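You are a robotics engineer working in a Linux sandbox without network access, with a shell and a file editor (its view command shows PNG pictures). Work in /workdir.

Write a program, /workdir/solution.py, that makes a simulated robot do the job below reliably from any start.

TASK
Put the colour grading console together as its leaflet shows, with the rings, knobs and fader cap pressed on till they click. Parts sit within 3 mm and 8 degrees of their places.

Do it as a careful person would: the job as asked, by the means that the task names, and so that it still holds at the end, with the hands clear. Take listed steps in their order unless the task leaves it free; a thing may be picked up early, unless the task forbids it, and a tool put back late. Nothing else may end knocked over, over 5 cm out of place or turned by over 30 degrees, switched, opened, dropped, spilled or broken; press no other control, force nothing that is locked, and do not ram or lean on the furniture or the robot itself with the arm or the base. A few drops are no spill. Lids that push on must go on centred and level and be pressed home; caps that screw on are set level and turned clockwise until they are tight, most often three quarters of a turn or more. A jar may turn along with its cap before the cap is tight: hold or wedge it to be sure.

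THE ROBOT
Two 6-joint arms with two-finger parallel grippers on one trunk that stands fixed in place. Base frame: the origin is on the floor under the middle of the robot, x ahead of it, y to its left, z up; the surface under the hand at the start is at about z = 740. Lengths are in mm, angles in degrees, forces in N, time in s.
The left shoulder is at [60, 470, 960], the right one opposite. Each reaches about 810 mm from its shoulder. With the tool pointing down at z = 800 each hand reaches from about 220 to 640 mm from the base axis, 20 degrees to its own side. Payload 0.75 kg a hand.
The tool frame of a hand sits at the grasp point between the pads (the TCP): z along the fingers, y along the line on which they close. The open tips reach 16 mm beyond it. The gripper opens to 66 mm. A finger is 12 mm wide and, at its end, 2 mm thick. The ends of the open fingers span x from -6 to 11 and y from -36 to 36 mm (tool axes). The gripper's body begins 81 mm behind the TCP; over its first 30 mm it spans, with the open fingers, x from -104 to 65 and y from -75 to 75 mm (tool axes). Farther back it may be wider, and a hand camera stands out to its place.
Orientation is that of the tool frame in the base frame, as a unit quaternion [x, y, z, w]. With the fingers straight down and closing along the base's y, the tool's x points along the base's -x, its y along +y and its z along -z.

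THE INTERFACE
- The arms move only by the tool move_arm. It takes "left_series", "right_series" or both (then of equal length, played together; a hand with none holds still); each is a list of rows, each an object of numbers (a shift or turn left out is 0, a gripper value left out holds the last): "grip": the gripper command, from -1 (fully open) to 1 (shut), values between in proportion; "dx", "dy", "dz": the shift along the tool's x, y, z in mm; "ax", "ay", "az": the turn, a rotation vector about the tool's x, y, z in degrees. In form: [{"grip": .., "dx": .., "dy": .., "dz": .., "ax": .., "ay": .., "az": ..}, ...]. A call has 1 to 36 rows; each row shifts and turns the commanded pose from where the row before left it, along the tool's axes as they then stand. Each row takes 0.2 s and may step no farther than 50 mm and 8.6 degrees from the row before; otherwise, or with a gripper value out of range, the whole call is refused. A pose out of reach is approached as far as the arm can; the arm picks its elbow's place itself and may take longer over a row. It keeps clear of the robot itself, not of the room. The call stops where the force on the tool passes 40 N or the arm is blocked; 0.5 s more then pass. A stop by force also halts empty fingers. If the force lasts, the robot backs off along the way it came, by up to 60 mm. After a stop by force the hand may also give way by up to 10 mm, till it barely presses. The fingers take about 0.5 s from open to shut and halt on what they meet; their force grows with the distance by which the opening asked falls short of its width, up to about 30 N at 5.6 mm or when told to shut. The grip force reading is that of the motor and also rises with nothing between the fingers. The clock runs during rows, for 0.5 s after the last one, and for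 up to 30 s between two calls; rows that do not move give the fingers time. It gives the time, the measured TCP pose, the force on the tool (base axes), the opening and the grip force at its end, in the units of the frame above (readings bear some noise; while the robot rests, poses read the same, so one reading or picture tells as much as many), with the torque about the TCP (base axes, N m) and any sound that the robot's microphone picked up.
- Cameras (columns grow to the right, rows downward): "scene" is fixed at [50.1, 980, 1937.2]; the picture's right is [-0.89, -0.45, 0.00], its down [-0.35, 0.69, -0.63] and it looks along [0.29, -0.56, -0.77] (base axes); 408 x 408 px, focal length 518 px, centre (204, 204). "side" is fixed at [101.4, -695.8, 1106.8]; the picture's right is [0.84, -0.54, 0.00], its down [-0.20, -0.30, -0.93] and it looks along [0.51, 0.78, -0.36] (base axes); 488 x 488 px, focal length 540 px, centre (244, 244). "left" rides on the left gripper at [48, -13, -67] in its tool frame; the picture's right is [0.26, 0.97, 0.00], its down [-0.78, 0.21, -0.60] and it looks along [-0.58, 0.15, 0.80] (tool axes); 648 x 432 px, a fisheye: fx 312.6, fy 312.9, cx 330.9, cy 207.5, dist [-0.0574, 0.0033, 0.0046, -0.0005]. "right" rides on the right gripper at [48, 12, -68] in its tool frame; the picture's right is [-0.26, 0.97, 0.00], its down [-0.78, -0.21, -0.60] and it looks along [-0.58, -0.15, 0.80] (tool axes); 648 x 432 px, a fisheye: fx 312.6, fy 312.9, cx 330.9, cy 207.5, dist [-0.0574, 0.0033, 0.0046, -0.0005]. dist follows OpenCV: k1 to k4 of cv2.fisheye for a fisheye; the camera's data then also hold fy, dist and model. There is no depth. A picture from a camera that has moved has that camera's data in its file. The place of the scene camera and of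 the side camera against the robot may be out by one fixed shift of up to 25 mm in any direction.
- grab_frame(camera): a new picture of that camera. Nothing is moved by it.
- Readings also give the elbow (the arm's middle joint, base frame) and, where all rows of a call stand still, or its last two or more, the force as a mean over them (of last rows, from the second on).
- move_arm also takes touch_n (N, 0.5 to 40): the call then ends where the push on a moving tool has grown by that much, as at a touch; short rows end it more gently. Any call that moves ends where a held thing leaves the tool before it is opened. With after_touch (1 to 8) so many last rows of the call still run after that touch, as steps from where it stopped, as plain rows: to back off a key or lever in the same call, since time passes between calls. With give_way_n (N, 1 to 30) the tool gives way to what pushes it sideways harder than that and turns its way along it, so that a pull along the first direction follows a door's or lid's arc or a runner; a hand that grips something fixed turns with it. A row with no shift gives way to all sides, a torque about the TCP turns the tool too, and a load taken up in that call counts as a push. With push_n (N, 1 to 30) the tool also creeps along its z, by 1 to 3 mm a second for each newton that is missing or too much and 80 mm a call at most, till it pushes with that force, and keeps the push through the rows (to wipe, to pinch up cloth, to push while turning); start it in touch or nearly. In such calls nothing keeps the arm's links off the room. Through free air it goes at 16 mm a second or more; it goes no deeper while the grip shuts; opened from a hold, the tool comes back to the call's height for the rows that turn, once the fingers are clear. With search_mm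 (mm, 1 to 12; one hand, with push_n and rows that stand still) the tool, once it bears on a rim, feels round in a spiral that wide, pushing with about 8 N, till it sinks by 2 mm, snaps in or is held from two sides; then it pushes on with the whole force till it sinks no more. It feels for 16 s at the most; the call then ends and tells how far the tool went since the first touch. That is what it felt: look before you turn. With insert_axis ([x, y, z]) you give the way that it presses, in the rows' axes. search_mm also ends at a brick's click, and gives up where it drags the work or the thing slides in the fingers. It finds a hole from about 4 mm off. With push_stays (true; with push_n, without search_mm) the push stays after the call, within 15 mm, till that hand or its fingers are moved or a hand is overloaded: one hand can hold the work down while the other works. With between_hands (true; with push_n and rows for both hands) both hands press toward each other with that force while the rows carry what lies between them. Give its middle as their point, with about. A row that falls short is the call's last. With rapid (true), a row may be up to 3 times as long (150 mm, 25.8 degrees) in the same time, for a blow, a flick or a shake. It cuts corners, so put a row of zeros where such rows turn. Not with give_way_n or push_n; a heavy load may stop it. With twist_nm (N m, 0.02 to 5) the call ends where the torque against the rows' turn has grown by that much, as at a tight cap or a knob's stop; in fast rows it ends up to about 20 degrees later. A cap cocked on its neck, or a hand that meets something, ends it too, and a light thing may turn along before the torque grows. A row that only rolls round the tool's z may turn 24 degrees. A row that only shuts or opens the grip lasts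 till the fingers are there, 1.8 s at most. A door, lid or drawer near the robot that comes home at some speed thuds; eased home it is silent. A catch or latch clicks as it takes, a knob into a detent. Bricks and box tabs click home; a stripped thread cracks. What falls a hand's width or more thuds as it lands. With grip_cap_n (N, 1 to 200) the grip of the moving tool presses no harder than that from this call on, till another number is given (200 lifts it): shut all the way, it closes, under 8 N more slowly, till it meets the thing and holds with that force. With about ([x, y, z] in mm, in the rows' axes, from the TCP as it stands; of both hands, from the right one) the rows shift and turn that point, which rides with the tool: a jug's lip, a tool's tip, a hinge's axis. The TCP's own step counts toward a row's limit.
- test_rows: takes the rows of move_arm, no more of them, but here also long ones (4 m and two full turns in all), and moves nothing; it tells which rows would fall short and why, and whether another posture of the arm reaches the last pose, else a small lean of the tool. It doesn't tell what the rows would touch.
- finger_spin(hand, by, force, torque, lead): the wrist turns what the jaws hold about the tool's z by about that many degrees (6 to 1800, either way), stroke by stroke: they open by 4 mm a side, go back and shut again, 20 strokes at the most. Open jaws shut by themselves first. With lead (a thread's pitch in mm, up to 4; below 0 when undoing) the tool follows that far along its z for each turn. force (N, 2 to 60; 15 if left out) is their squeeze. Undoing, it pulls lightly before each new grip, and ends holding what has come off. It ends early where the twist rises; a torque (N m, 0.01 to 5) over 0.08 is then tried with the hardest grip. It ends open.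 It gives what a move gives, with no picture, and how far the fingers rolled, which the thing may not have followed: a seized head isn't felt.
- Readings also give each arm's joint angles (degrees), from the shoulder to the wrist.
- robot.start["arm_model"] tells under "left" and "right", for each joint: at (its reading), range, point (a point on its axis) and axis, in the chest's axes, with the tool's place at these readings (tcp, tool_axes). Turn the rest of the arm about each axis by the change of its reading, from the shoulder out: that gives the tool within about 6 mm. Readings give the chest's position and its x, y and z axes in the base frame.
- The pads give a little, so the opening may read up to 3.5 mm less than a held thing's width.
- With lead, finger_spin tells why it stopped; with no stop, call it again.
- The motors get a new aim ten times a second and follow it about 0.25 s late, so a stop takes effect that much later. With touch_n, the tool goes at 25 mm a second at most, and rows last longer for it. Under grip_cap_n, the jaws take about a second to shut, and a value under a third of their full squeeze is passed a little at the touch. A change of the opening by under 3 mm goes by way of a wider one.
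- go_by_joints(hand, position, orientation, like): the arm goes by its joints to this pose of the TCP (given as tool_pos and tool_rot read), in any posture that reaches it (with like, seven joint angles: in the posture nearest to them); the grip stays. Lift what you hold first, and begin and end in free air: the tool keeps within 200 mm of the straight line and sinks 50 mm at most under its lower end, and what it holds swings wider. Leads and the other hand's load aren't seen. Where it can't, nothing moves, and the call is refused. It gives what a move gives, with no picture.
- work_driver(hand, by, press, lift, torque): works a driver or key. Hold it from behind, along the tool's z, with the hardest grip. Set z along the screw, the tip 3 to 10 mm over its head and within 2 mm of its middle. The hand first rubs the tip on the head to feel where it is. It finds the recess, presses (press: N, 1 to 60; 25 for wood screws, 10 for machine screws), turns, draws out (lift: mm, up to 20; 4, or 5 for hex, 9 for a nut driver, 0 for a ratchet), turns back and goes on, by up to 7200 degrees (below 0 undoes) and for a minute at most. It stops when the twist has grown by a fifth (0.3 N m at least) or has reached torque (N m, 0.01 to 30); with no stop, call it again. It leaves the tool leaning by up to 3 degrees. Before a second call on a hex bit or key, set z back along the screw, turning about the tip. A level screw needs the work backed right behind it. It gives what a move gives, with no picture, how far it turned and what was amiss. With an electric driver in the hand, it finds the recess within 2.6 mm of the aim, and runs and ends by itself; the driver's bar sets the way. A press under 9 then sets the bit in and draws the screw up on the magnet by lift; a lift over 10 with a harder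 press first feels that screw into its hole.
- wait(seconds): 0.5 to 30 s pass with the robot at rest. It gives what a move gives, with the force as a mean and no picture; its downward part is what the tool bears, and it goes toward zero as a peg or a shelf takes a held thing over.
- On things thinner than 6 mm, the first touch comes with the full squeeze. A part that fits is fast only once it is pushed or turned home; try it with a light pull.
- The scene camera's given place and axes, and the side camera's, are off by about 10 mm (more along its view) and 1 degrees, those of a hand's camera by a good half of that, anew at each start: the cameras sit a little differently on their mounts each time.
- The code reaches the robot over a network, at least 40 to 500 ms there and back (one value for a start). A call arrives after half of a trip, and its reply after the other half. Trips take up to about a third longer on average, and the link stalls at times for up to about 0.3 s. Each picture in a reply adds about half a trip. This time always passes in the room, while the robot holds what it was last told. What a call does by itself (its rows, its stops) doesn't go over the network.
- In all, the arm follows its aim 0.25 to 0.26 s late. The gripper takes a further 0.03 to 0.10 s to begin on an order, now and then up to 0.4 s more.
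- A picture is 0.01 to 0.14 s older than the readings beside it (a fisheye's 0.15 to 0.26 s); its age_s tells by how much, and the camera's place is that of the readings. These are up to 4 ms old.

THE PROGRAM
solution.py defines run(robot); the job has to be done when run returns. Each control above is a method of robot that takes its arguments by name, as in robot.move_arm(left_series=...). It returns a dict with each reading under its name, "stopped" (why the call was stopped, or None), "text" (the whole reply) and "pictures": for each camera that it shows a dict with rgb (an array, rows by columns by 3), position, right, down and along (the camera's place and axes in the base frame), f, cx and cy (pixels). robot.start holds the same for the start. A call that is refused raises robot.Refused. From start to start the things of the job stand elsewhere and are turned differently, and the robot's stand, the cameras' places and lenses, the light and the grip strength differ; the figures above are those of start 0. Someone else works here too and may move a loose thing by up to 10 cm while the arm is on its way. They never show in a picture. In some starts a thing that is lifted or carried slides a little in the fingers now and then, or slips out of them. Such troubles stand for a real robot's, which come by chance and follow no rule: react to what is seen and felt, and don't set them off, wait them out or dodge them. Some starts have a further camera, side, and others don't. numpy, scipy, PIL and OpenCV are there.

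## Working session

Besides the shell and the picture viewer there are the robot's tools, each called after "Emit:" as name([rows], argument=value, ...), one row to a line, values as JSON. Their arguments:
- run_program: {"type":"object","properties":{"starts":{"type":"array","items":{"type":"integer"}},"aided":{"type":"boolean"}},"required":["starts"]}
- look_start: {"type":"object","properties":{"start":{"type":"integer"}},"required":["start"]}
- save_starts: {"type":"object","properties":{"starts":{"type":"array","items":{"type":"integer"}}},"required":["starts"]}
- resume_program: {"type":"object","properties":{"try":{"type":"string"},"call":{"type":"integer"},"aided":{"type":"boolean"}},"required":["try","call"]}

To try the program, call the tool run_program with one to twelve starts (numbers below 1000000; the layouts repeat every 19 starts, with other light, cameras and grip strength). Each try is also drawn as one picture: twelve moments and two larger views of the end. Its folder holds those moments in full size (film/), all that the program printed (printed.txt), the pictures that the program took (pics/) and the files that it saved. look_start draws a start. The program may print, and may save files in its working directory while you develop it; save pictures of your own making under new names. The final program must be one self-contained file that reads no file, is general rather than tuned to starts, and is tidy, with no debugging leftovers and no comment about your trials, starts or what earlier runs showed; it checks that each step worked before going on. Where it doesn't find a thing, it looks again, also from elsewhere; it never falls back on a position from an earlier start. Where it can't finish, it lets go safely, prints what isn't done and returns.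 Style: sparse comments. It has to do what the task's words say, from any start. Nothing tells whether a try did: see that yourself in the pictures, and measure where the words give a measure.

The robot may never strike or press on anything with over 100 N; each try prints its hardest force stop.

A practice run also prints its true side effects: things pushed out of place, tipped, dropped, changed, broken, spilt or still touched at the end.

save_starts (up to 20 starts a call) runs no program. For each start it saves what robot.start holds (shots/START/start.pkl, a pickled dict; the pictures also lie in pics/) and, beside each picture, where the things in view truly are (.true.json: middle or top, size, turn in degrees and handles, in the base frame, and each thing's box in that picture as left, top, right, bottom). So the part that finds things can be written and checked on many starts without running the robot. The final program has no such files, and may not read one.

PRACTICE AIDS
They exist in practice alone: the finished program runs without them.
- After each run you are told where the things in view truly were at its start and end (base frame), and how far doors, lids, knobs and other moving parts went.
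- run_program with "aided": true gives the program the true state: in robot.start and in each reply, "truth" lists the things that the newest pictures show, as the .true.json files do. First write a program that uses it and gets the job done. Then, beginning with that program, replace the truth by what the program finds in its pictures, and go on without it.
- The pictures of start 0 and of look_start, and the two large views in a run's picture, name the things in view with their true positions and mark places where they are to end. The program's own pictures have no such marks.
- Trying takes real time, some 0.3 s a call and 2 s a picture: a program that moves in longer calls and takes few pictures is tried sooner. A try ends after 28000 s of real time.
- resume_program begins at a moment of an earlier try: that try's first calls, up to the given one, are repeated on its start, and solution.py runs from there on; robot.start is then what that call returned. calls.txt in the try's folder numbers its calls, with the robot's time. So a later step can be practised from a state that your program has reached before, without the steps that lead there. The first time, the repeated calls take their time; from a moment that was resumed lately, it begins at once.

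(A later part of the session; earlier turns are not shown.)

```bash
cd /workdir; ls; cat parts.txt; cat mk.sh; wc -l c_*.py dev.py
```

```text
__pycache__
base.py
c_arm.py
c_cal.py
c_cell.py
c_console.py
c_fing.py
c_geom.py
c_kin.py
c_part.py
c_pic.py
con0.py
con1.py
con2.py
con3.py
dev.py
e1.py
e2.py
e3.py
e4.py
e5.py
e6.py
e7.py
fing1.py
fing2.py
fit1.py
fit2.py
kin.py
mk.sh
parts.txt
pics
runs
shots
solution.py
start0
t_a.py
t_cal.py
t_core.py
t_f.py
t_h.py
t_k.py
t_n.py
t_p.py
t_r.py
tmp
tools.py
v1.py
c_geom.py c_pic.py c_console.py c_fing.py c_kin.py c_cal.py c_arm.py c_part.py c_cell.py
#!/bin/bash
cd /workdir; cat $(cat parts.txt) dev.py $1 > solution.py; python -m py_compile solution.py
  159 c_arm.py
   81 c_cal.py
   39 c_cell.py
  132 c_console.py
   63 c_fing.py
   78 c_geom.py
   59 c_kin.py
   81 c_part.py
   91 c_pic.py
   68 dev.py
  851 total
```

```bash
cd /workdir; cat c_geom.py c_pic.py c_console.py
```

```text
"""Assembles the colour grading console: balls, rings, trim knobs, fader cap.

Both hand cameras and arms are first calibrated on the console's printed face.
Lengths are in mm, angles in degrees, poses are (position, rotation matrix).
"""
import cv2
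import numpy as np
from scipy.optimize import least_squares
from scipy.spatial.transform import Rotation

UP = np.array([0.0, 0.0, 1.0])
TABLE = 740.0


def vec(*v):
    return np.array(v, float)


def unit(v):
    return v / np.maximum(np.linalg.norm(v, axis=-1, keepdims=True), 1e-9)


def turn(degrees):
    return cv2.Rodrigues(np.radians(np.asarray(degrees, float)))[0]


def turn_of(R):
    return np.degrees(Rotation.from_matrix(R).as_rotvec())


def square(R):
    u, _, v = np.linalg.svd(R)
    return u @ v


def wrap(a):
    return (a + 180.0) % 360.0 - 180.0


def chain(a, b):
    return a[0] + a[1] @ b[0], a[1] @ b[1]


def inverse(a):
    return -a[1].T @ a[0], a[1].T


def nudge(a, x):
    return a[0] + x[:3], turn(x[3:]) @ a[1]


def gap(a, b):
    return np.r_[b[0] - a[0], turn_of(b[1] @ a[1].T)]


def flat_pose(x, y, z, yaw):
    return vec(x, y, z), turn([0, 0, yaw])


def yaw_of(R):
    return np.degrees(np.arctan2(R[1, 0], R[0, 0]))


def circle(n):
    a = np.arange(n) * 2 * np.pi / n
    return np.stack([np.cos(a), np.sin(a), np.zeros(n)], 1)


def span(a, b, n):
    t = (np.arange(n)[:, None] + 0.5) / n
    return np.asarray(a, float) * (1 - t) + np.asarray(b, float) * t


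def tool_frame(heading, lean):
    """Fingers down, leaning towards `heading`; the camera is on the side away from it."""
    return turn([0, 0, heading]) @ turn([0, -lean, 0]) @ np.diag([-1.0, 1.0, -1.0])


# ---------------------------------------------------------------- pictures

class Picture:
    """A fisheye picture; `free` marks the pixels that the fingers don't hide."""

    def __init__(self, data):
        self.rgb = np.asarray(data["rgb"])[..., :3].astype(np.float32)
        self.focal = vec(data["f"], data.get("fy", data["f"]))
        self.centre = vec(data["cx"], data["cy"])
        self.dist = np.asarray(data["dist"], float)
        self.read_pose = vec(*data["position"]), square(np.stack([data["right"], data["down"], data["along"]], 1))
        rows, cols = self.rgb.shape[:2]
        v, u = np.mgrid[:rows, :cols]
        self.lens = (np.hypot(u - self.centre[0], v - self.centre[1]) < 0.98 * self.focal[0]) \
            & (u > 3) & (v > 3) & (u < cols - 4) & (v < rows - 4)
        self.free = self.lens

    def bend(self, t):
        k, s = self.dist, t * t
        return 1 + s * (k[0] + s * (k[1] + s * (k[2] + s * k[3])))

    def pixels(self, points, camera):
        p = (points - camera[0]) @ camera[1]
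        r = np.hypot(p[..., 0], p[..., 1]) + 1e-9
        t = np.arctan2(r, p[..., 2])
        return p[..., :2] * (t * self.bend(np.minimum(t, 1.5)) / r)[..., None] * self.focal + self.centre

    def rays(self, pixels, camera):
        p = (np.asarray(pixels, float) - self.centre) / self.focal
        t = d = np.linalg.norm(p, axis=-1, keepdims=True) + 1e-9
        for _ in range(8):
            t = d / self.bend(t)
        return np.concatenate([np.sin(t) * p / d, np.cos(t)], -1) @ camera[1].T

    def shows(self, pixels, mask=None):
        mask = self.free if mask is None else mask
        at = np.clip(np.round(pixels), 0, [mask.shape[1] - 1, mask.shape[0] - 1]).astype(int)
        return mask[at[..., 1], at[..., 0]]

    def normals(self, points, along, outward, camera):
        """Pixels of outline points, and the outline's outward normals in the picture."""
        at = self.pixels(points, camera)
        t = unit(self.pixels(points + 0.05 * along, camera) - at)
        n = np.stack([t[:, 1], -t[:, 0]], 1)
        side = ((self.pixels(points + 0.05 * outward, camera) - at) * n).sum(1)
        return at, n * np.where(side < 0, -1.0, 1.0)[:, None]

    def from_above(self, camera, z, xs, ys):
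        x, y = np.meshgrid(xs, ys, indexing="ij")
        at = self.pixels(np.stack([x, y, np.full_like(x, z)], -1), camera)
        return sample(self.rgb, at), self.shows(at)


def sample(image, at):
    at = at.astype(np.float32)
    return cv2.remap(image, at[..., 0], at[..., 1], cv2.INTER_LINEAR, borderMode=cv2.BORDER_REPLICATE)


def find_edges(image, at, normals, reach, contrast=None, least=8.0):
    """The nearest strong edge along each normal, to a fraction of a pixel.

    `contrast` is the expected colour inside less that outside; without it any step counts.
    """
    s = np.arange(-reach - 2, reach + 2.01, 0.5)
    line = at[:, None] + s[None, :, None] * normals[:, None]
    across = 1.5 * normals[:, None, ::-1] * [1, -1]
    profile = (sample(image, line) + sample(image, line + across) + sample(image, line - across)) / 3
    profile = profile.reshape(len(at), len(s), -1)
    step = profile[:, :-4] - profile[:, 4:]
    step = (step[:, :-2] + 2 * step[:, 1:-1] + step[:, 2:]) / 4
    g = np.linalg.norm(step, axis=2) if contrast is None else (step * unit(contrast)[..., None, :]).sum(2)
    s = s[3:-3]
    i, k = np.arange(len(at)), np.argmax((g * np.exp(-0.5 * (s / reach) ** 2))[:, 1:-1], 1) + 1
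    a, b, c = g[i, k - 1], g[i, k], g[i, k + 1]
    shift = s[k] + 0.5 * np.clip(0.5 * (a - c) / np.minimum(a - 2 * b + c, -1e-6), -0.5, 0.5)
    return at + shift[:, None] * normals, (b >= a) & (b >= c) & (b > least)


def robust_fit(miss, x, stiffness, scale, home=None):
    """Gauss-Newton with Cauchy weights, x tied to `home`. Gives x, the misses and the information."""
    home = x if home is None else home
    r = miss(x)
    J = np.stack([(miss(x + 1e-3 * e) - r) / 1e-3 for e in np.eye(len(x))], 1)
    prior, step = np.diag(np.asarray(stiffness, float) ** 2), np.zeros(len(x))
    for soft in (4, 2, 1, 1, 1, 1):
        w = 1 / (1 + ((r + J @ step) / (soft * scale)) ** 2)
        info = J.T @ (J * w[:, None])
        step = -np.linalg.solve(info + prior, J.T @ (w * r) + prior @ (x - home))
    return x + step, miss(x + step), info


# ---------------------------------------------------------------- the console
# Its frame: origin in the middle of the face, x towards HIGHLIGHTS, y towards the knobs.

FACE_HEIGHT = 32.0
CASE = (149.4, 83.7)
SOCKETS = [vec(-95, -30, 0), vec(0, -30, 0), vec(95, -30, 0)]
SHAFTS = {"red": vec(-118, 52, 0), "green": vec(-70, 52, 0), "blue": vec(-22, 52, 0)}
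FADER = vec(108, 52, 0)
POST_HEIGHT = 14.0
DISC, COLLAR = 14.54, 22.5
DISPLAY = (8.92, 71.24, 36.83, 66.99)
LABELS = {"grey": (-36.0, 36.0, -79.0, -64.1), "white": (58.8, 130.8, -79.0, -64.1)}
PAINT = {"face": vec(84, 88, 104), "red": vec(185, 55, 48), "green": vec(62, 120, 75), "blue": vec(60, 90, 150),
         "display": vec(60, 57, 56), "white": vec(205, 200, 190), "grey": vec(130, 126, 124),
         "collar": vec(32, 30, 30), "table": vec(140, 165, 135)}


def console_edges(eye):
    """Points on the edges seen from `eye`, with their outward directions and contrasts."""
    found = []

    def add(points, outward, contrast):
        found.append((points, np.broadcast_to(outward, points.shape), np.broadcast_to(contrast, points.shape)))

    def box(x0, x1, y0, y1, nx, ny, paint):
        for y, s in ((y0, -1), (y1, 1)):
            add(span((x0 + 1.5, y, 0), (x1 - 1.5, y, 0), nx), vec(0, s, 0), PAINT[paint] - PAINT["face"])
        for x, s in ((x0, -1), (x1, 1)):
            add(span((x, y0 + 1.5, 0), (x, y1 - 1.5, 0), ny), vec(s, 0, 0), PAINT[paint] - PAINT["face"])

    for colour, middle in SHAFTS.items():
        add(middle + DISC * circle(32), circle(32), PAINT[colour] - PAINT["face"])
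    box(*DISPLAY, 16, 9, "display")
    for paint, corners in LABELS.items():
        box(*corners, 14, 4, paint)
    for s in (-1, 1):
        for y0, y1 in ((31, 44), (62, 74)):
            x = FADER[0] + 0.14 + 1.75 * s
            add(span((x, y0, 0), (x, y1, 0), 4), vec(s, 0, 0), PAINT["display"] - PAINT["face"])
    for middle in SOCKETS:
        points = middle + COLLAR * circle(36)
        far = ((eye - points) * circle(36)).sum(1) < 0
        add(points + np.outer(far, 1.9 * UP), circle(36), PAINT["collar"] - PAINT["face"])
    for a, b, out, n in (((-140, 83.2), (140, 83.2), (0, 1), 40), ((-140, -84.2), (140, -84.2), (0, -1), 40),
                         ((CASE[0], -78), (CASE[0], 78), (1, 0), 24), ((-CASE[0], -78), (-CASE[0], 78), (-1, 0), 24)):
        if (eye[:2] - a) @ out < 0:
            add(span((*a, -1.75), (*b, -1.75), n), vec(*out, 0), vec(-0.5, -1, 0.8))
    return [np.vstack(column) for column in zip(*found)]


class ConsoleFit:
    """The camera's pose in the console's frame, from the edges in one picture."""

    def __init__(self, picture, camera, reaches, hidden=None, trust=0.02):
        x = np.zeros(6)
        self.camera, self.hits, self.share, self.info = camera, 0, 0.0, np.zeros((6, 6))
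        for reach in reaches:
            now = nudge(camera, x)
            points, outward, contrast = console_edges(now[0])
            at, normals = picture.normals(points, np.cross(UP, outward), outward, now)
            seen = picture.shows(at)
            if hidden:
                seen &= ~hidden(points, now[0])
            edge, good = find_edges(picture.rgb, at, normals, reach, contrast)
            good &= seen
            if good.sum() < 20:
                return
            x, miss, info = robust_fit(
                lambda v: ((picture.pixels(points[good], nudge(camera, v)) - edge[good]) * normals[good]).sum(1),
                x, trust * vec(1, 1, 1, 3, 3, 3), max(0.35, reach / 6), np.zeros(6))
        self.camera, self.info = nudge(camera, x), info
        self.hits = int((abs(miss) < 0.7).sum())
        self.share = self.hits / seen.sum()

    def sound(self, hits=60):
        return self.hits >= hits and self.share > 0.55


def contrasts(rgb):
    """Brightness and two colour differences, all free of the exposure."""
    log = np.log(rgb + 12.0)
    return np.stack([log.mean(-1) * 0.6, log[..., 1] - log[..., 2], log[..., 0] - log[..., 1]], -1).astype(np.float32)


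def console_guesses(picture, camera, count=4):
    """Likely poses of the console, from matching a drawing of it to the view from above."""
    cell = 4.0
    xs, ys = np.arange(0, 1000, cell), np.arange(-600, 500, cell)
    view, seen = picture.from_above(camera, TABLE + FACE_HEIGHT, xs, ys)
    view, seen = contrasts(view), seen.astype(np.float32)
    side = np.arange(-50, 51) * cell
    grid = np.stack(np.meshgrid(side, side, indexing="ij"), -1)
    guesses = []
    for yaw in range(-180, 180, 5):
        x, y = np.moveaxis(grid @ turn([0, 0, yaw])[:2, :2], -1, 0)
        drawing = np.where(((abs(x) < CASE[0]) & (abs(y) < CASE[1]))[..., None], PAINT["face"], PAINT["table"])
        for paint, (x0, x1, y0, y1) in [("display", DISPLAY), *LABELS.items()]:
            drawing[(x > x0) & (x < x1) & (y > y0) & (y < y1)] = PAINT[paint]
        for paint, middle, radius in [(c, m, DISC) for c, m in SHAFTS.items()] + [("collar", m, COLLAR) for m in SOCKETS]:
            drawing[np.hypot(x - middle[0], y - middle[1]) < radius] = PAINT[paint]
        inside = ((abs(x) < CASE[0] + 22) & (abs(y) < CASE[1] + 22)).astype(np.float32)
        drawing = cv2.GaussianBlur(contrasts(drawing), (0, 0), 1.0) * inside[..., None]

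        def match(a, b):
            return cv2.filter2D(a, -1, b, borderType=cv2.BORDER_CONSTANT)

        n = match(seen, inside) + 1.0
        both, own, other = 0.0, match(seen * (view ** 2).sum(-1), inside), match(seen, (drawing ** 2).sum(-1))
        for k in range(3):
            a, b = match(seen * view[..., k], inside), match(seen, drawing[..., k])
            both = both + match(seen * view[..., k], drawing[..., k]) - a * b / n
            own, other = own - a * a / n, other - b * b / n
        score = both / np.sqrt(np.maximum(own, 5) * np.maximum(other, 5)) * np.minimum(1, 2.2 * n / inside.sum())
        i, j = np.unravel_index(score.argmax(), score.shape)
        guesses.append((score[i, j], xs[i], ys[j], yaw))
    return [flat_pose(x, y, TABLE + FACE_HEIGHT, yaw) for _, x, y, yaw in sorted(guesses, reverse=True)[:count]]


def seek_console(picture, camera, console=None, hidden=None):
    """Fits the console near where it is expected, else wherever it is."""
    fits = []
    if console is not None:
        expected = chain(inverse(console), camera)
        for reaches in ((4, 3, 2), (14, 10, 6, 4, 2.5, 2)):
            fits.append(ConsoleFit(picture, expected, reaches, hidden))
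            if fits[-1].sound() and fits[-1].share > 0.7:
                return fits[-1]
    for guess in console_guesses(picture, camera):
        fits.append(ConsoleFit(picture, chain(inverse(guess), camera), (16, 12, 10, 7, 5, 3, 2.5, 2), hidden))
    return max(fits, key=lambda fit: fit.hits)
```

```bash
cd /workdir; cat c_fing.py c_kin.py c_cal.py
```

```text
# ---------------------------------------------------------------- the fingers
# Corners in the tool's frame, with y counted outwards from the pad.

TIP_BACK, TIP_FRONT = vec(8.12, 0.65, 17.92), vec(-1.69, 0.03, 16.44)
ROOT_BACK, ROOT_FRONT = vec(18.38, 24.54, -35), vec(-23.86, 6.14, -45)
FINGER_BULK = ([TIP_BACK, TIP_FRONT, ROOT_BACK, ROOT_FRONT, (8, 3, 17), (15, -1, -35), (-22, -1, -35)],
               [ROOT_BACK, ROOT_FRONT, (15, -1, -35), (24, 0, -50), (28, 29, -42), (36, 30, -52), (36, 0, -62),
                (36, 32, -70), (-40, 25, -80), (-40, 0, -80)])


def on_finger(points, side, opening):
    return np.asarray(points, float) * [1, side, 1] + [0, side * opening / 2, 0]


def finger_edges(opening):
    found = []
    for side in (-1, 1):
        for a, b, n, outward, t0, t1 in ((TIP_BACK, ROOT_BACK, 16, (1, 1, 0.6), 0.04, 1),
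                                         (TIP_FRONT, ROOT_FRONT, 18, (-1, -0.3, 0.2), 0.04, 1),
                                         (TIP_BACK, TIP_FRONT, 4, (0, 0, 1), 0.15, 0.85)):
            found.append((on_finger(span(a + (b - a) * t0, a + (b - a) * t1, n), side, opening),
                          np.tile(on_finger(unit(b - a), side, 0), (n, 1)), np.tile(on_finger(outward, side, 0), (n, 1))))
    return [np.vstack(column) for column in zip(*found)]


def finger_mask(picture, mount, opening, margin):
    mask = np.zeros(picture.lens.shape, np.uint8)
    for side in (-1, 1):
        for bulk in FINGER_BULK:
            corners = on_finger(bulk, side, opening)
            points = np.vstack([span(a, b, 6) for a in corners for b in corners])
            cv2.fillConvexPoly(mask, cv2.convexHull(picture.pixels(points, mount).round().astype(np.int32)), 1)
    return cv2.dilate(mask, cv2.getStructuringElement(cv2.MORPH_ELLIPSE, (2 * margin + 1,) * 2)) > 0


def fit_fingers(views, mount):
    """The camera's mount from the fingers' edges in some (picture, opening). Gives mount, information, share."""
    steps = np.arange(-16, 16.1, 1.0)
    shifts = np.stack(np.meshgrid(steps, steps, steps, indexing="ij"), -1).reshape(-1, 3)
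    shifts = shifts[np.linalg.norm(shifts, axis=1) < 18]
    score = -(shifts ** 2).sum(1) * 2e-4 * len(views)
    for picture, opening in views:
        points, along, outward = (a[::2] for a in finger_edges(opening))
        normals = picture.normals(points, along, outward, mount)[1]
        at = picture.pixels(points - shifts[:, None], mount)
        grey = cv2.GaussianBlur(np.log(picture.rgb.mean(2) + 25), (0, 0), 1.5)
        dx, dy = (sample(cv2.Sobel(grey, -1, *d, scale=1 / 8), at) for d in ((1, 0), (0, 1)))
        across, slant = abs(dx * normals[:, 0] + dy * normals[:, 1]), abs(dx * normals[:, 1] - dy * normals[:, 0])
        score += np.tanh(np.maximum(across - slant, 0) / 0.06).mean(1)
    x = np.r_[shifts[score.argmax()], 0, 0, 0]
    for reach in (4, 3, 2, 2):
        seen = []
        for picture, opening in views:
            points, along, outward = finger_edges(opening)
            at, normals = picture.normals(points, along, outward, nudge(mount, x))
            edge, good = find_edges(picture.rgb, at, normals, reach, least=15)
            seen.append((picture, points[good], edge[good], normals[good]))
        x, miss, info = robust_fit(
            lambda v: np.concatenate([((p.pixels(a, nudge(mount, v)) - e) * n).sum(1) for p, a, e, n in seen]),
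            x, vec(0.05, 0.05, 0.05, 0.8, 0.8, 0.8) * len(views) ** 0.5, max(0.3, reach / 7), np.zeros(6))
    return nudge(mount, x), info / len(views), (abs(miss) < 0.8).sum() / len(points) / len(views)


# ---------------------------------------------------------------- kinematics

class Linkage:
    """The six joints of an arm as its motors read them."""

    def __init__(self, model, chest):
        self.used = [i for i, axis in enumerate(model["axis"]) if np.any(axis)]
        self.at = np.array(model["at"], float)[self.used]
        self.range = np.array(model["range"], float)[self.used]
        self.points = np.array(model["point"], float)[self.used] + chest
        self.axes = unit(np.array(model["axis"], float)[self.used])
        self.tool = vec(*model["tcp"]) + chest, square(np.array(model["tool_axes"], float).T)
        self.shoulder = self.points[1]
        self.hand = np.linalg.norm(self.tool[0] - self.points[4])

    def solve(self, q):
        pose, points, axes = (np.zeros(3), np.eye(3)), [], []
        for point, axis, angle in zip(self.points, self.axes, q - self.at):
            points.append(pose[0] + pose[1] @ point)
            axes.append(pose[1] @ axis)
            R = turn(axis * angle)
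            pose = chain(pose, (point - R @ point, R))
        return chain(pose, self.tool), np.array(points), np.array(axes)

    def pose(self, q):
        return self.solve(q)[0]

    def jacobian(self, q):
        pose, points, axes = self.solve(q)
        return np.vstack([np.radians(np.cross(axes, pose[0] - points)).T, axes.T])

    def weight_torques(self, q):
        pose, points, axes = self.solve(q)
        masses = ((0.4 * points[1] + 0.6 * points[2], 8.0, 1), ((points[2] + points[4]) / 2, 7.0, 2),
                  (points[4] + 80 * pose[1][:, 2], 8.0, 5))
        return sum(np.cross(axes, middle - points)[:, 2] * -w * (np.arange(6) <= last) for middle, w, last in masses) / 1000

    def bearing(self, p):
        return np.degrees(np.arctan2(p[1] - self.shoulder[1], p[0] - self.shoulder[0]))

    def stretch(self, pose):
        return np.linalg.norm(pose[0] - self.hand * pose[1][:, 2] - self.shoulder)

    def joints(self, pose, q=None):
        """Joint angles for a pose with the elbow up; near q if that is given."""
        if q is None:
            q = vec(0, 35, 75, 0, 55, 0)
            q[0] = self.at[0] + self.axes[0, 2] * (self.bearing(pose[0]) - self.bearing(self.points[4]))
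            now, _, axes = self.solve(q)
            q[5] = axes[5, 2] * wrap(yaw_of(pose[1][:, 1:]) - yaw_of(now[1][:, 1:]))
        for _ in range(40):
            step = np.linalg.solve(self.jacobian(q), gap(self.pose(q), pose))
            q = q + step / max(1, abs(step).max() / 12)
            q[2] = max(q[2], 14.0)
            if abs(step).max() < 1e-4:
                break
        return wrap(q)


# ---------------------------------------------------------------- calibration

class Calibration:
    """Joint offsets, sag and camera mount of each arm, fitted together with the console's place.

    An arm's values: 6 joint offsets, 4 sag factors (joints 2 to 5), 6 for the mount.
    """
    SPREAD = np.r_[0.8, 0.8, 0.8, 2.5, 2.5, 4.0, 0.08, 0.12, 0.3, 0.3, 7, 7, 7, 0.5, 0.5, 0.5]
    NOISE = vec(0.25, 0.25, 0.25, 0.06, 0.06, 0.06)

    def __init__(self, linkages, mounts):
        self.linkages, self.mounts = linkages, mounts
        self.values = {side: np.zeros(len(self.SPREAD)) for side in linkages}
        self.height, self.places, self.views, self.fingers = TABLE + FACE_HEIGHT, [], [], {}

    def mount(self, side, values=None):
        return nudge(self.mounts[side], (self.values[side] if values is None else values)[10:])

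    def error(self, side, q, values=None, torques=None):
        values = self.values[side] if values is None else values
        torques = self.linkages[side].weight_torques(q) if torques is None else torques
        return values[:6] + np.r_[0, values[6:10], 0] * torques

    def tool(self, side, q):
        return self.linkages[side].pose(q + self.error(side, q))

    def console(self):
        x, y, yaw = self.places[-1]
        return flat_pose(x, y, self.height, yaw)

    @classmethod
    def weights(cls, info):
        spread = 0.3 ** 2 * np.linalg.inv(info + 1e-6 * np.eye(6)) + np.diag(cls.NOISE ** 2)
        return np.linalg.cholesky(np.linalg.inv(spread)).T

    def add_view(self, side, q, fit, moved=False):
        if moved or not self.places:
            place = chain(chain(self.tool(side, q), self.mount(side)), inverse(fit.camera))
            self.places.append(vec(*place[0][:2], yaw_of(place[1])))
        self.views.append((side, q, self.linkages[side].weight_torques(q), fit.camera, self.weights(fit.info),
                           len(self.places) - 1))
        return self.solve()

    def add_fingers(self, side, mount, info):
        self.fingers[side] = mount, self.weights(info)
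        self.solve()

    def solve(self):
        """Refits everything; gives how far the newest view is off, in mm."""
        sides, n = list(self.values), len(self.SPREAD)
        x = np.concatenate([*self.values.values(), [self.height], *self.places])
        own = {side: np.arange(n) + n * k for k, side in enumerate(sides)}
        z = n * len(sides)

        def view_miss(x, side, q, torques, seen, _, k):
            values, (cx, cy, yaw) = x[own[side]], x[z + 1 + 3 * k:z + 4 + 3 * k]
            tool = self.linkages[side].pose(q + self.error(side, q, values, torques))
            return gap(seen, chain(inverse(flat_pose(cx, cy, x[z], yaw)), chain(tool, self.mount(side, values))))

        terms = [(lambda x, v=v: v[4] @ view_miss(x, *v), np.r_[own[v[0]], z, z + 1 + 3 * v[5] + np.arange(3)])
                 for v in self.views]
        terms += [(lambda x, s=s, m=m, w=w: w @ gap(m, self.mount(s, x[own[s]])), own[s][10:])
                  for s, (m, w) in self.fingers.items()]
        home = np.concatenate([np.zeros(z), [TABLE + FACE_HEIGHT], *self.places])
        prior = np.concatenate([self.SPREAD] * len(sides) + [[2.0], np.full(3 * len(self.places), 100.0)]) ** -2.0
        for soft in (1e3, 30, 4):
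            A, b = np.diag(prior), prior * (x - home)
            for miss, used in terms:
                r = miss(x)
                J = np.stack([(miss(x + 1e-3 * np.eye(len(x))[k]) - r) / 1e-3 for k in used], 1)
                w = 1 / (1 + r @ r / soft ** 2)
                A[np.ix_(used, used)] += w * J.T @ J
                b[used] += w * J.T @ r
            x = x - np.linalg.solve(A, b)
        self.values = {side: x[own[side]] for side in sides}
        self.height, self.places = x[z], list(x[z + 1:].reshape(-1, 3))
        self.misses = [view_miss(x, *v) for v in self.views]
        self.spread = np.sqrt(np.diag(np.linalg.inv(A)))
        return np.linalg.norm(self.misses[-1][:3]) if self.views else 0.0
```

```bash
cd /workdir; cat c_arm.py c_part.py c_cell.py
```

```text
# ---------------------------------------------------------------- moving an arm

REACH = 598.0     # from shoulder to wrist
CRUISE = 865.0


class Trouble(Exception):
    """A step didn't work out."""


class Arm:
    """One arm, steered by its joints' aims. Poses are those of the calibrated tool."""
    SLACK = vec(0.1, 1.1, 0.35, 0.2, 0.2, 0.2)   # how far friction holds each joint behind its aim
    FINE = vec(0.06, 0.2, 0.3, 0.3, 0.25, 0.4)

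    def __init__(self, robot, side, cal):
        self.robot, self.side, self.cal, self.linkage = robot, side, cal, cal.linkages[side]
        self.note(robot.start)
        self.aim, self.way, self.droop = self.q.copy(), np.zeros(6), vec(0, 1.3, 0, 0, 0.2, 0)
        self.anchor(self.aim)

    def note(self, reply):
        side = self.side
        read = vec(*reply[side + "_tool_pos"]), Rotation.from_quat(reply[side + "_tool_rot"]).as_matrix()
        q = np.array(reply[side + "_joint angles"], float)[self.linkage.used]
        J = self.linkage.jacobian(q)
        self.q = q + np.linalg.solve(J.T @ J + np.eye(6), J.T @ gap(self.linkage.pose(q), read))
        self.opening, self.force = reply[side + "_opening"], vec(*reply[side + "_ft_force"])
        self.stopped, self.reply = reply.get("stopped"), reply

    def tool(self):
        return self.cal.tool(self.side, self.q)

    def joints_for(self, pose, near=None):
        q = self.linkage.joints(pose, near)
        return q - self.cal.error(self.side, q)

    def rows(self, aims, pace):
        """Rows through these aims. The robot rounds shifts to 0.1 mm, so each row makes up for the last."""
        rows, q = [], self.aim
        for aim in aims:
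            rates = [self.linkage.jacobian(q + (aim - q) * t) @ (aim - q) for t in np.linspace(0, 1, 5)]
            n = int(max(max(np.linalg.norm(r[:3]) / pace, np.linalg.norm(r[3:]) / 7.5) for r in rates)) + 1
            for i in range(n):
                shift, R = chain(inverse(self.command), self.linkage.pose(q + (aim - q) * (i + 1) / n))
                step = np.r_[shift.round(1), turn_of(R).round(2)]
                self.command = chain(self.command, (step[:3], turn(step[3:])))
                rows.append(dict(zip(("dx", "dy", "dz", "ax", "ay", "az"), step.tolist())))
            q = aim
        return rows

    def send(self, rows, **options):
        for i in range(0, len(rows), 36):
            self.note(self.robot.move_arm(**{self.side + "_series": rows[i:i + 36]}, **options))
            if self.stopped:
                break

    def play(self, aims, pace=40, opening=None, **options):
        rows = self.rows(aims, pace)
        if opening is not None:
            rows[0]["grip"] = grip_for(opening)
        self.send(rows, **options)
        self.aim = aims[-1]

    def anchor(self, aim):
        """Sets the aim outright, since a stop leaves it unknown."""
        pose = self.linkage.pose(aim)
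        like = np.zeros(7)
        like[self.linkage.used] = aim
        self.note(self.robot.go_by_joints(hand=self.side, position=pose[0].tolist(), like=like.tolist(),
                                          orientation=Rotation.from_matrix(pose[1]).as_quat().tolist()))
        self.aim, self.command = aim, pose

    def go(self, poses, pace=40, opening=None, **options):
        """Through these poses, allowing for each joint's slack."""
        aims, q, way = [], self.q, self.way
        for pose in poses:
            goal = self.joints_for(pose, q) if isinstance(pose, tuple) else pose
            way = np.where(abs(goal - q) > self.FINE, np.sign(goal - q), way)
            aims.append(goal - self.droop + way * self.SLACK)
            q = goal
        self.play(aims, pace, opening, **options)
        self.way = way
        if not self.stopped:
            self.droop = 0.5 * self.droop + 0.5 * (self.q - self.aim + way * self.SLACK)

    def line(self, pose, pace=15, **options):
        start = self.tool()
        n = int(np.linalg.norm(pose[0] - start[0]) / 15) + 1
        self.go([nudge(start, gap(start, pose) * (i + 1) / n) for i in range(n)], pace, **options)

    def shift(self, by, pace=6, **options):
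        point, R = self.linkage.pose(self.aim)
        self.play([self.linkage.joints((point + by, R), self.aim)], pace, **options)

    def sink(self, point, stages, **options):
        """Down to these heights over a point, making up for what each stage missed."""
        for height in stages:
            miss = point + height * UP - self.tool()[0]
            self.shift(vec(*miss[:2], min(miss[2], 0)), **options)
            if self.stopped:
                break

    def relax(self):
        self.anchor(self.q - self.droop)

    def grip(self, opening, **options):
        self.send([{"grip": grip_for(opening)}], **options)

    def look(self):
        self.note(self.robot.wait(seconds=0.5))
        picture = Picture(self.robot.grab_frame(camera=self.side)["pictures"][self.side])
        picture.side, picture.q, picture.opening = self.side, self.q, self.opening
        return self.mask(picture)

    def mask(self, picture):
        picture.free = picture.lens & ~finger_mask(picture, self.cal.mount(self.side), picture.opening, 4)
        return picture

    def camera(self, picture):
        return chain(self.cal.tool(self.side, picture.q), self.cal.mount(self.side))

    def pose(self, point, tilt, swing=0.0):
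        """The tool leaning outwards by `tilt` with its camera on the far side, then swung about the vertical."""
        roll = (166.0 - swing) * (1 if self.side == "left" else -1)
        return vec(*point), tool_frame(self.linkage.bearing(point) + roll, -tilt)

    def pulled_in(self, pose, stretch=585.0):
        point, R = pose
        while self.linkage.stretch((point, R)) > stretch:
            point = point + 5 * unit((self.linkage.shoulder - point) * [1, 1, 0])
        return point, R

    def travel(self, pose, **options):
        """By the joints, rising first and sinking last."""
        now, height = self.tool(), max(pose[0][2], CRUISE)
        poses = [self.pulled_in((vec(*now[0][:2], CRUISE), now[1]), REACH)] if now[0][2] < CRUISE - 10 else []
        above = self.pulled_in((vec(*pose[0][:2], height), pose[1]), REACH)
        poses.append(self.joints_for(above))
        self.go(poses + ([pose] if height > pose[0][2] else []), **options)

    def park(self):
        side = 1 if self.side == "left" else -1
        self.travel(self.pose(self.linkage.shoulder + vec(330, 20 * side, 0), 10))


def grip_for(opening):
    return float(np.clip(1 - opening / 33.0, -1, 1))


def calibration_for(start):
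    chest, linkages, mounts = vec(*start["chest position"]), {}, {}
    for side in ("left", "right"):
        linkages[side] = Linkage(start["arm_model"][side], chest)
        tool = vec(*start[side + "_tool_pos"]), Rotation.from_quat(start[side + "_tool_rot"]).as_matrix()
        mounts[side] = chain(inverse(tool), Picture(start["pictures"][side]).read_pose)
    return Calibration(linkages, mounts)


# ---------------------------------------------------------------- the loose parts
# A part's frame has its origin in the middle of its underside; a ball's is at its centre.

class Shape:
    """A convex body given by its corners, with perhaps a round hole in its top."""

    def __init__(self, corners, hole=0.0):
        self.corners, self.hole = corners, hole
        self.height = corners[:, 2].max()
        self.radius = np.linalg.norm(corners[:, :2], axis=1).max()
        self.middle = UP * (corners[:, 2].min() + self.height) / 2

    def silhouette(self, eye):
        rays, view = self.corners - eye, unit(self.middle - eye)
        across = np.linalg.svd(view[None])[2][1:]
        flat = rays @ across.T / (rays @ view)[:, None]
        return self.corners[cv2.convexHull(flat.astype(np.float32), returnPoints=False)[:, 0]]

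    def edges(self, eye, n=72):
        """Points on the outline, their tangents and outward directions."""
        a = self.silhouette(eye)
        along = np.roll(a, -1, 0) - a
        ends = np.cumsum(np.linalg.norm(np.cross(along, unit(self.middle - eye)), axis=1))
        t = np.interp((np.arange(n) + 0.5) / n * ends[-1], np.r_[0, ends], np.arange(len(a) + 1))
        k = t.astype(int)
        points = a[k] + (t - k)[:, None] * along[k]
        found = [(points, unit(along[k]), unit(points - self.middle))]
        if self.hole:
            found.append((self.height * UP + self.hole * circle(n), np.cross(UP, circle(n)), -circle(n)))
        return [np.vstack(column) for column in zip(*found)]


class Sphere(Shape):
    def __init__(self, radius):
        super().__init__(radius * np.vstack([np.eye(3), -np.eye(3)]))

    def silhouette(self, eye):
        sine = self.radius / np.linalg.norm(eye)
        return self.radius * (sine * unit(eye) + np.sqrt(1 - sine ** 2) * circle(72)[:, :2] @ np.linalg.svd(eye[None])[2][1:])


def round_shape(radius, height, chamfer, hole=0.0):
    return Shape(np.vstack([r * circle(72) + z * UP for r, z in
                            ((radius, 0), (radius, height - chamfer), (radius - chamfer, height))]), hole)


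def box_shape(x, y, height, chamfer):
    return Shape(np.array([(sx * (x - a), sy * (y - b), z) for sx in (-1, 1) for sy in (-1, 1) for a, b, z in
                           ((0, chamfer, 0), (chamfer, 0, 0), (0, chamfer, height - chamfer),
                            (chamfer, 0, height - chamfer), (chamfer, chamfer, height))], float))


def fit_shape(picture, camera, shape, pose, stiffness, reaches, guide=None, hidden=None):
    """Fits a part's pose to its edges. `guide` is an image in which the part is bright, for the wide passes.

    Gives the pose, the share of its visible edges that was found, and the share that is visible.
    """
    x = np.zeros(6)

    def seen_from(v):
        return chain(inverse(chain(pose, (shape.middle + v[:3] - turn(v[3:]) @ shape.middle, turn(v[3:])))), camera)

    for reach in reaches:
        now = seen_from(x)
        points, along, outward = shape.edges(now[0])
        at, normals = picture.normals(points, along, outward, now)
        seen = picture.shows(at)
        if hidden:
            seen &= ~hidden(points, now[0])
        if guide is not None and reach > 2:
            edge, good = find_edges(guide, at, normals, reach, vec(1.0))
        else:
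            edge, good = find_edges(picture.rgb, at, normals, reach)
        good &= seen
        if good.sum() < 12:
            return pose, 0.0, seen.mean()
        x, miss, _ = robust_fit(lambda v: ((picture.pixels(points[good], seen_from(v)) - edge[good]) * normals[good]).sum(1),
                                x, stiffness, max(0.4, reach / 5), np.zeros(6))
    return chain(camera, inverse(seen_from(x))), (abs(miss) < 1.0).sum() / seen.sum(), seen.mean()


# ---------------------------------------------------------------- both arms and the console

class Cell:
    def __init__(self, robot):
        self.robot, self.cal = robot, calibration_for(robot.start)
        self.arms = {side: Arm(robot, side, self.cal) for side in ("left", "right")}

    def on_console(self, point):
        return chain(self.cal.console(), (point, np.eye(3)))[0]

    def sight_console(self, arm, picture, hidden=None):
        """Adds a view of the console to the calibration."""
        camera = arm.camera(picture)
        fit = seek_console(picture, camera, self.cal.console() if self.cal.places else None, hidden)
        place = chain(camera, inverse(fit.camera))
        if fit.sound() and place[1][2, 2] > 0.985 and abs(place[0][2] - self.cal.height) < 40:
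            miss = self.cal.add_view(arm.side, picture.q, fit)
            return miss, fit

    def calibrate(self, arm):
        side = 1 if arm.side == "left" else -1
        pictures = []
        for x, y, z, tilt, swing in ((0, 60, 940, -10, 150), (20, 0, 900, 0, 80), (0, 0, 930, 25, 0)):
            middle = self.cal.console()[0] if self.cal.places else vec(500, -60, 0)
            arm.travel(arm.pulled_in(arm.pose((middle[0] + x, middle[1] + y * side, z), tilt, swing)), opening=66)
            pictures.append(arm.look())
        mount, info, share = fit_fingers([(p, p.opening) for p in pictures], self.cal.mounts[arm.side])
        print(arm.side, "fingers", gap(self.cal.mounts[arm.side], mount), share)
        self.cal.add_fingers(arm.side, mount, info)
        for picture in pictures[::-1]:
            r = self.sight_console(arm, arm.mask(picture))
            print(r and (r[0], r[1].hits, r[1].share))
        for x, y, z, tilt, swing in ((60, -20, 870, 0, 30), (-30, 0, 865, 35, 0), (20, -50, 865, 15, -5)):
            arm.travel(arm.pulled_in(arm.pose(self.on_console(vec(-side * x, y, z - self.cal.height)), tilt, swing)))
            r = self.sight_console(arm, arm.look())
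            print(r and (r[0], r[1].hits, r[1].share))
        print(self.cal.values[arm.side], self.cal.places, self.cal.height)
```

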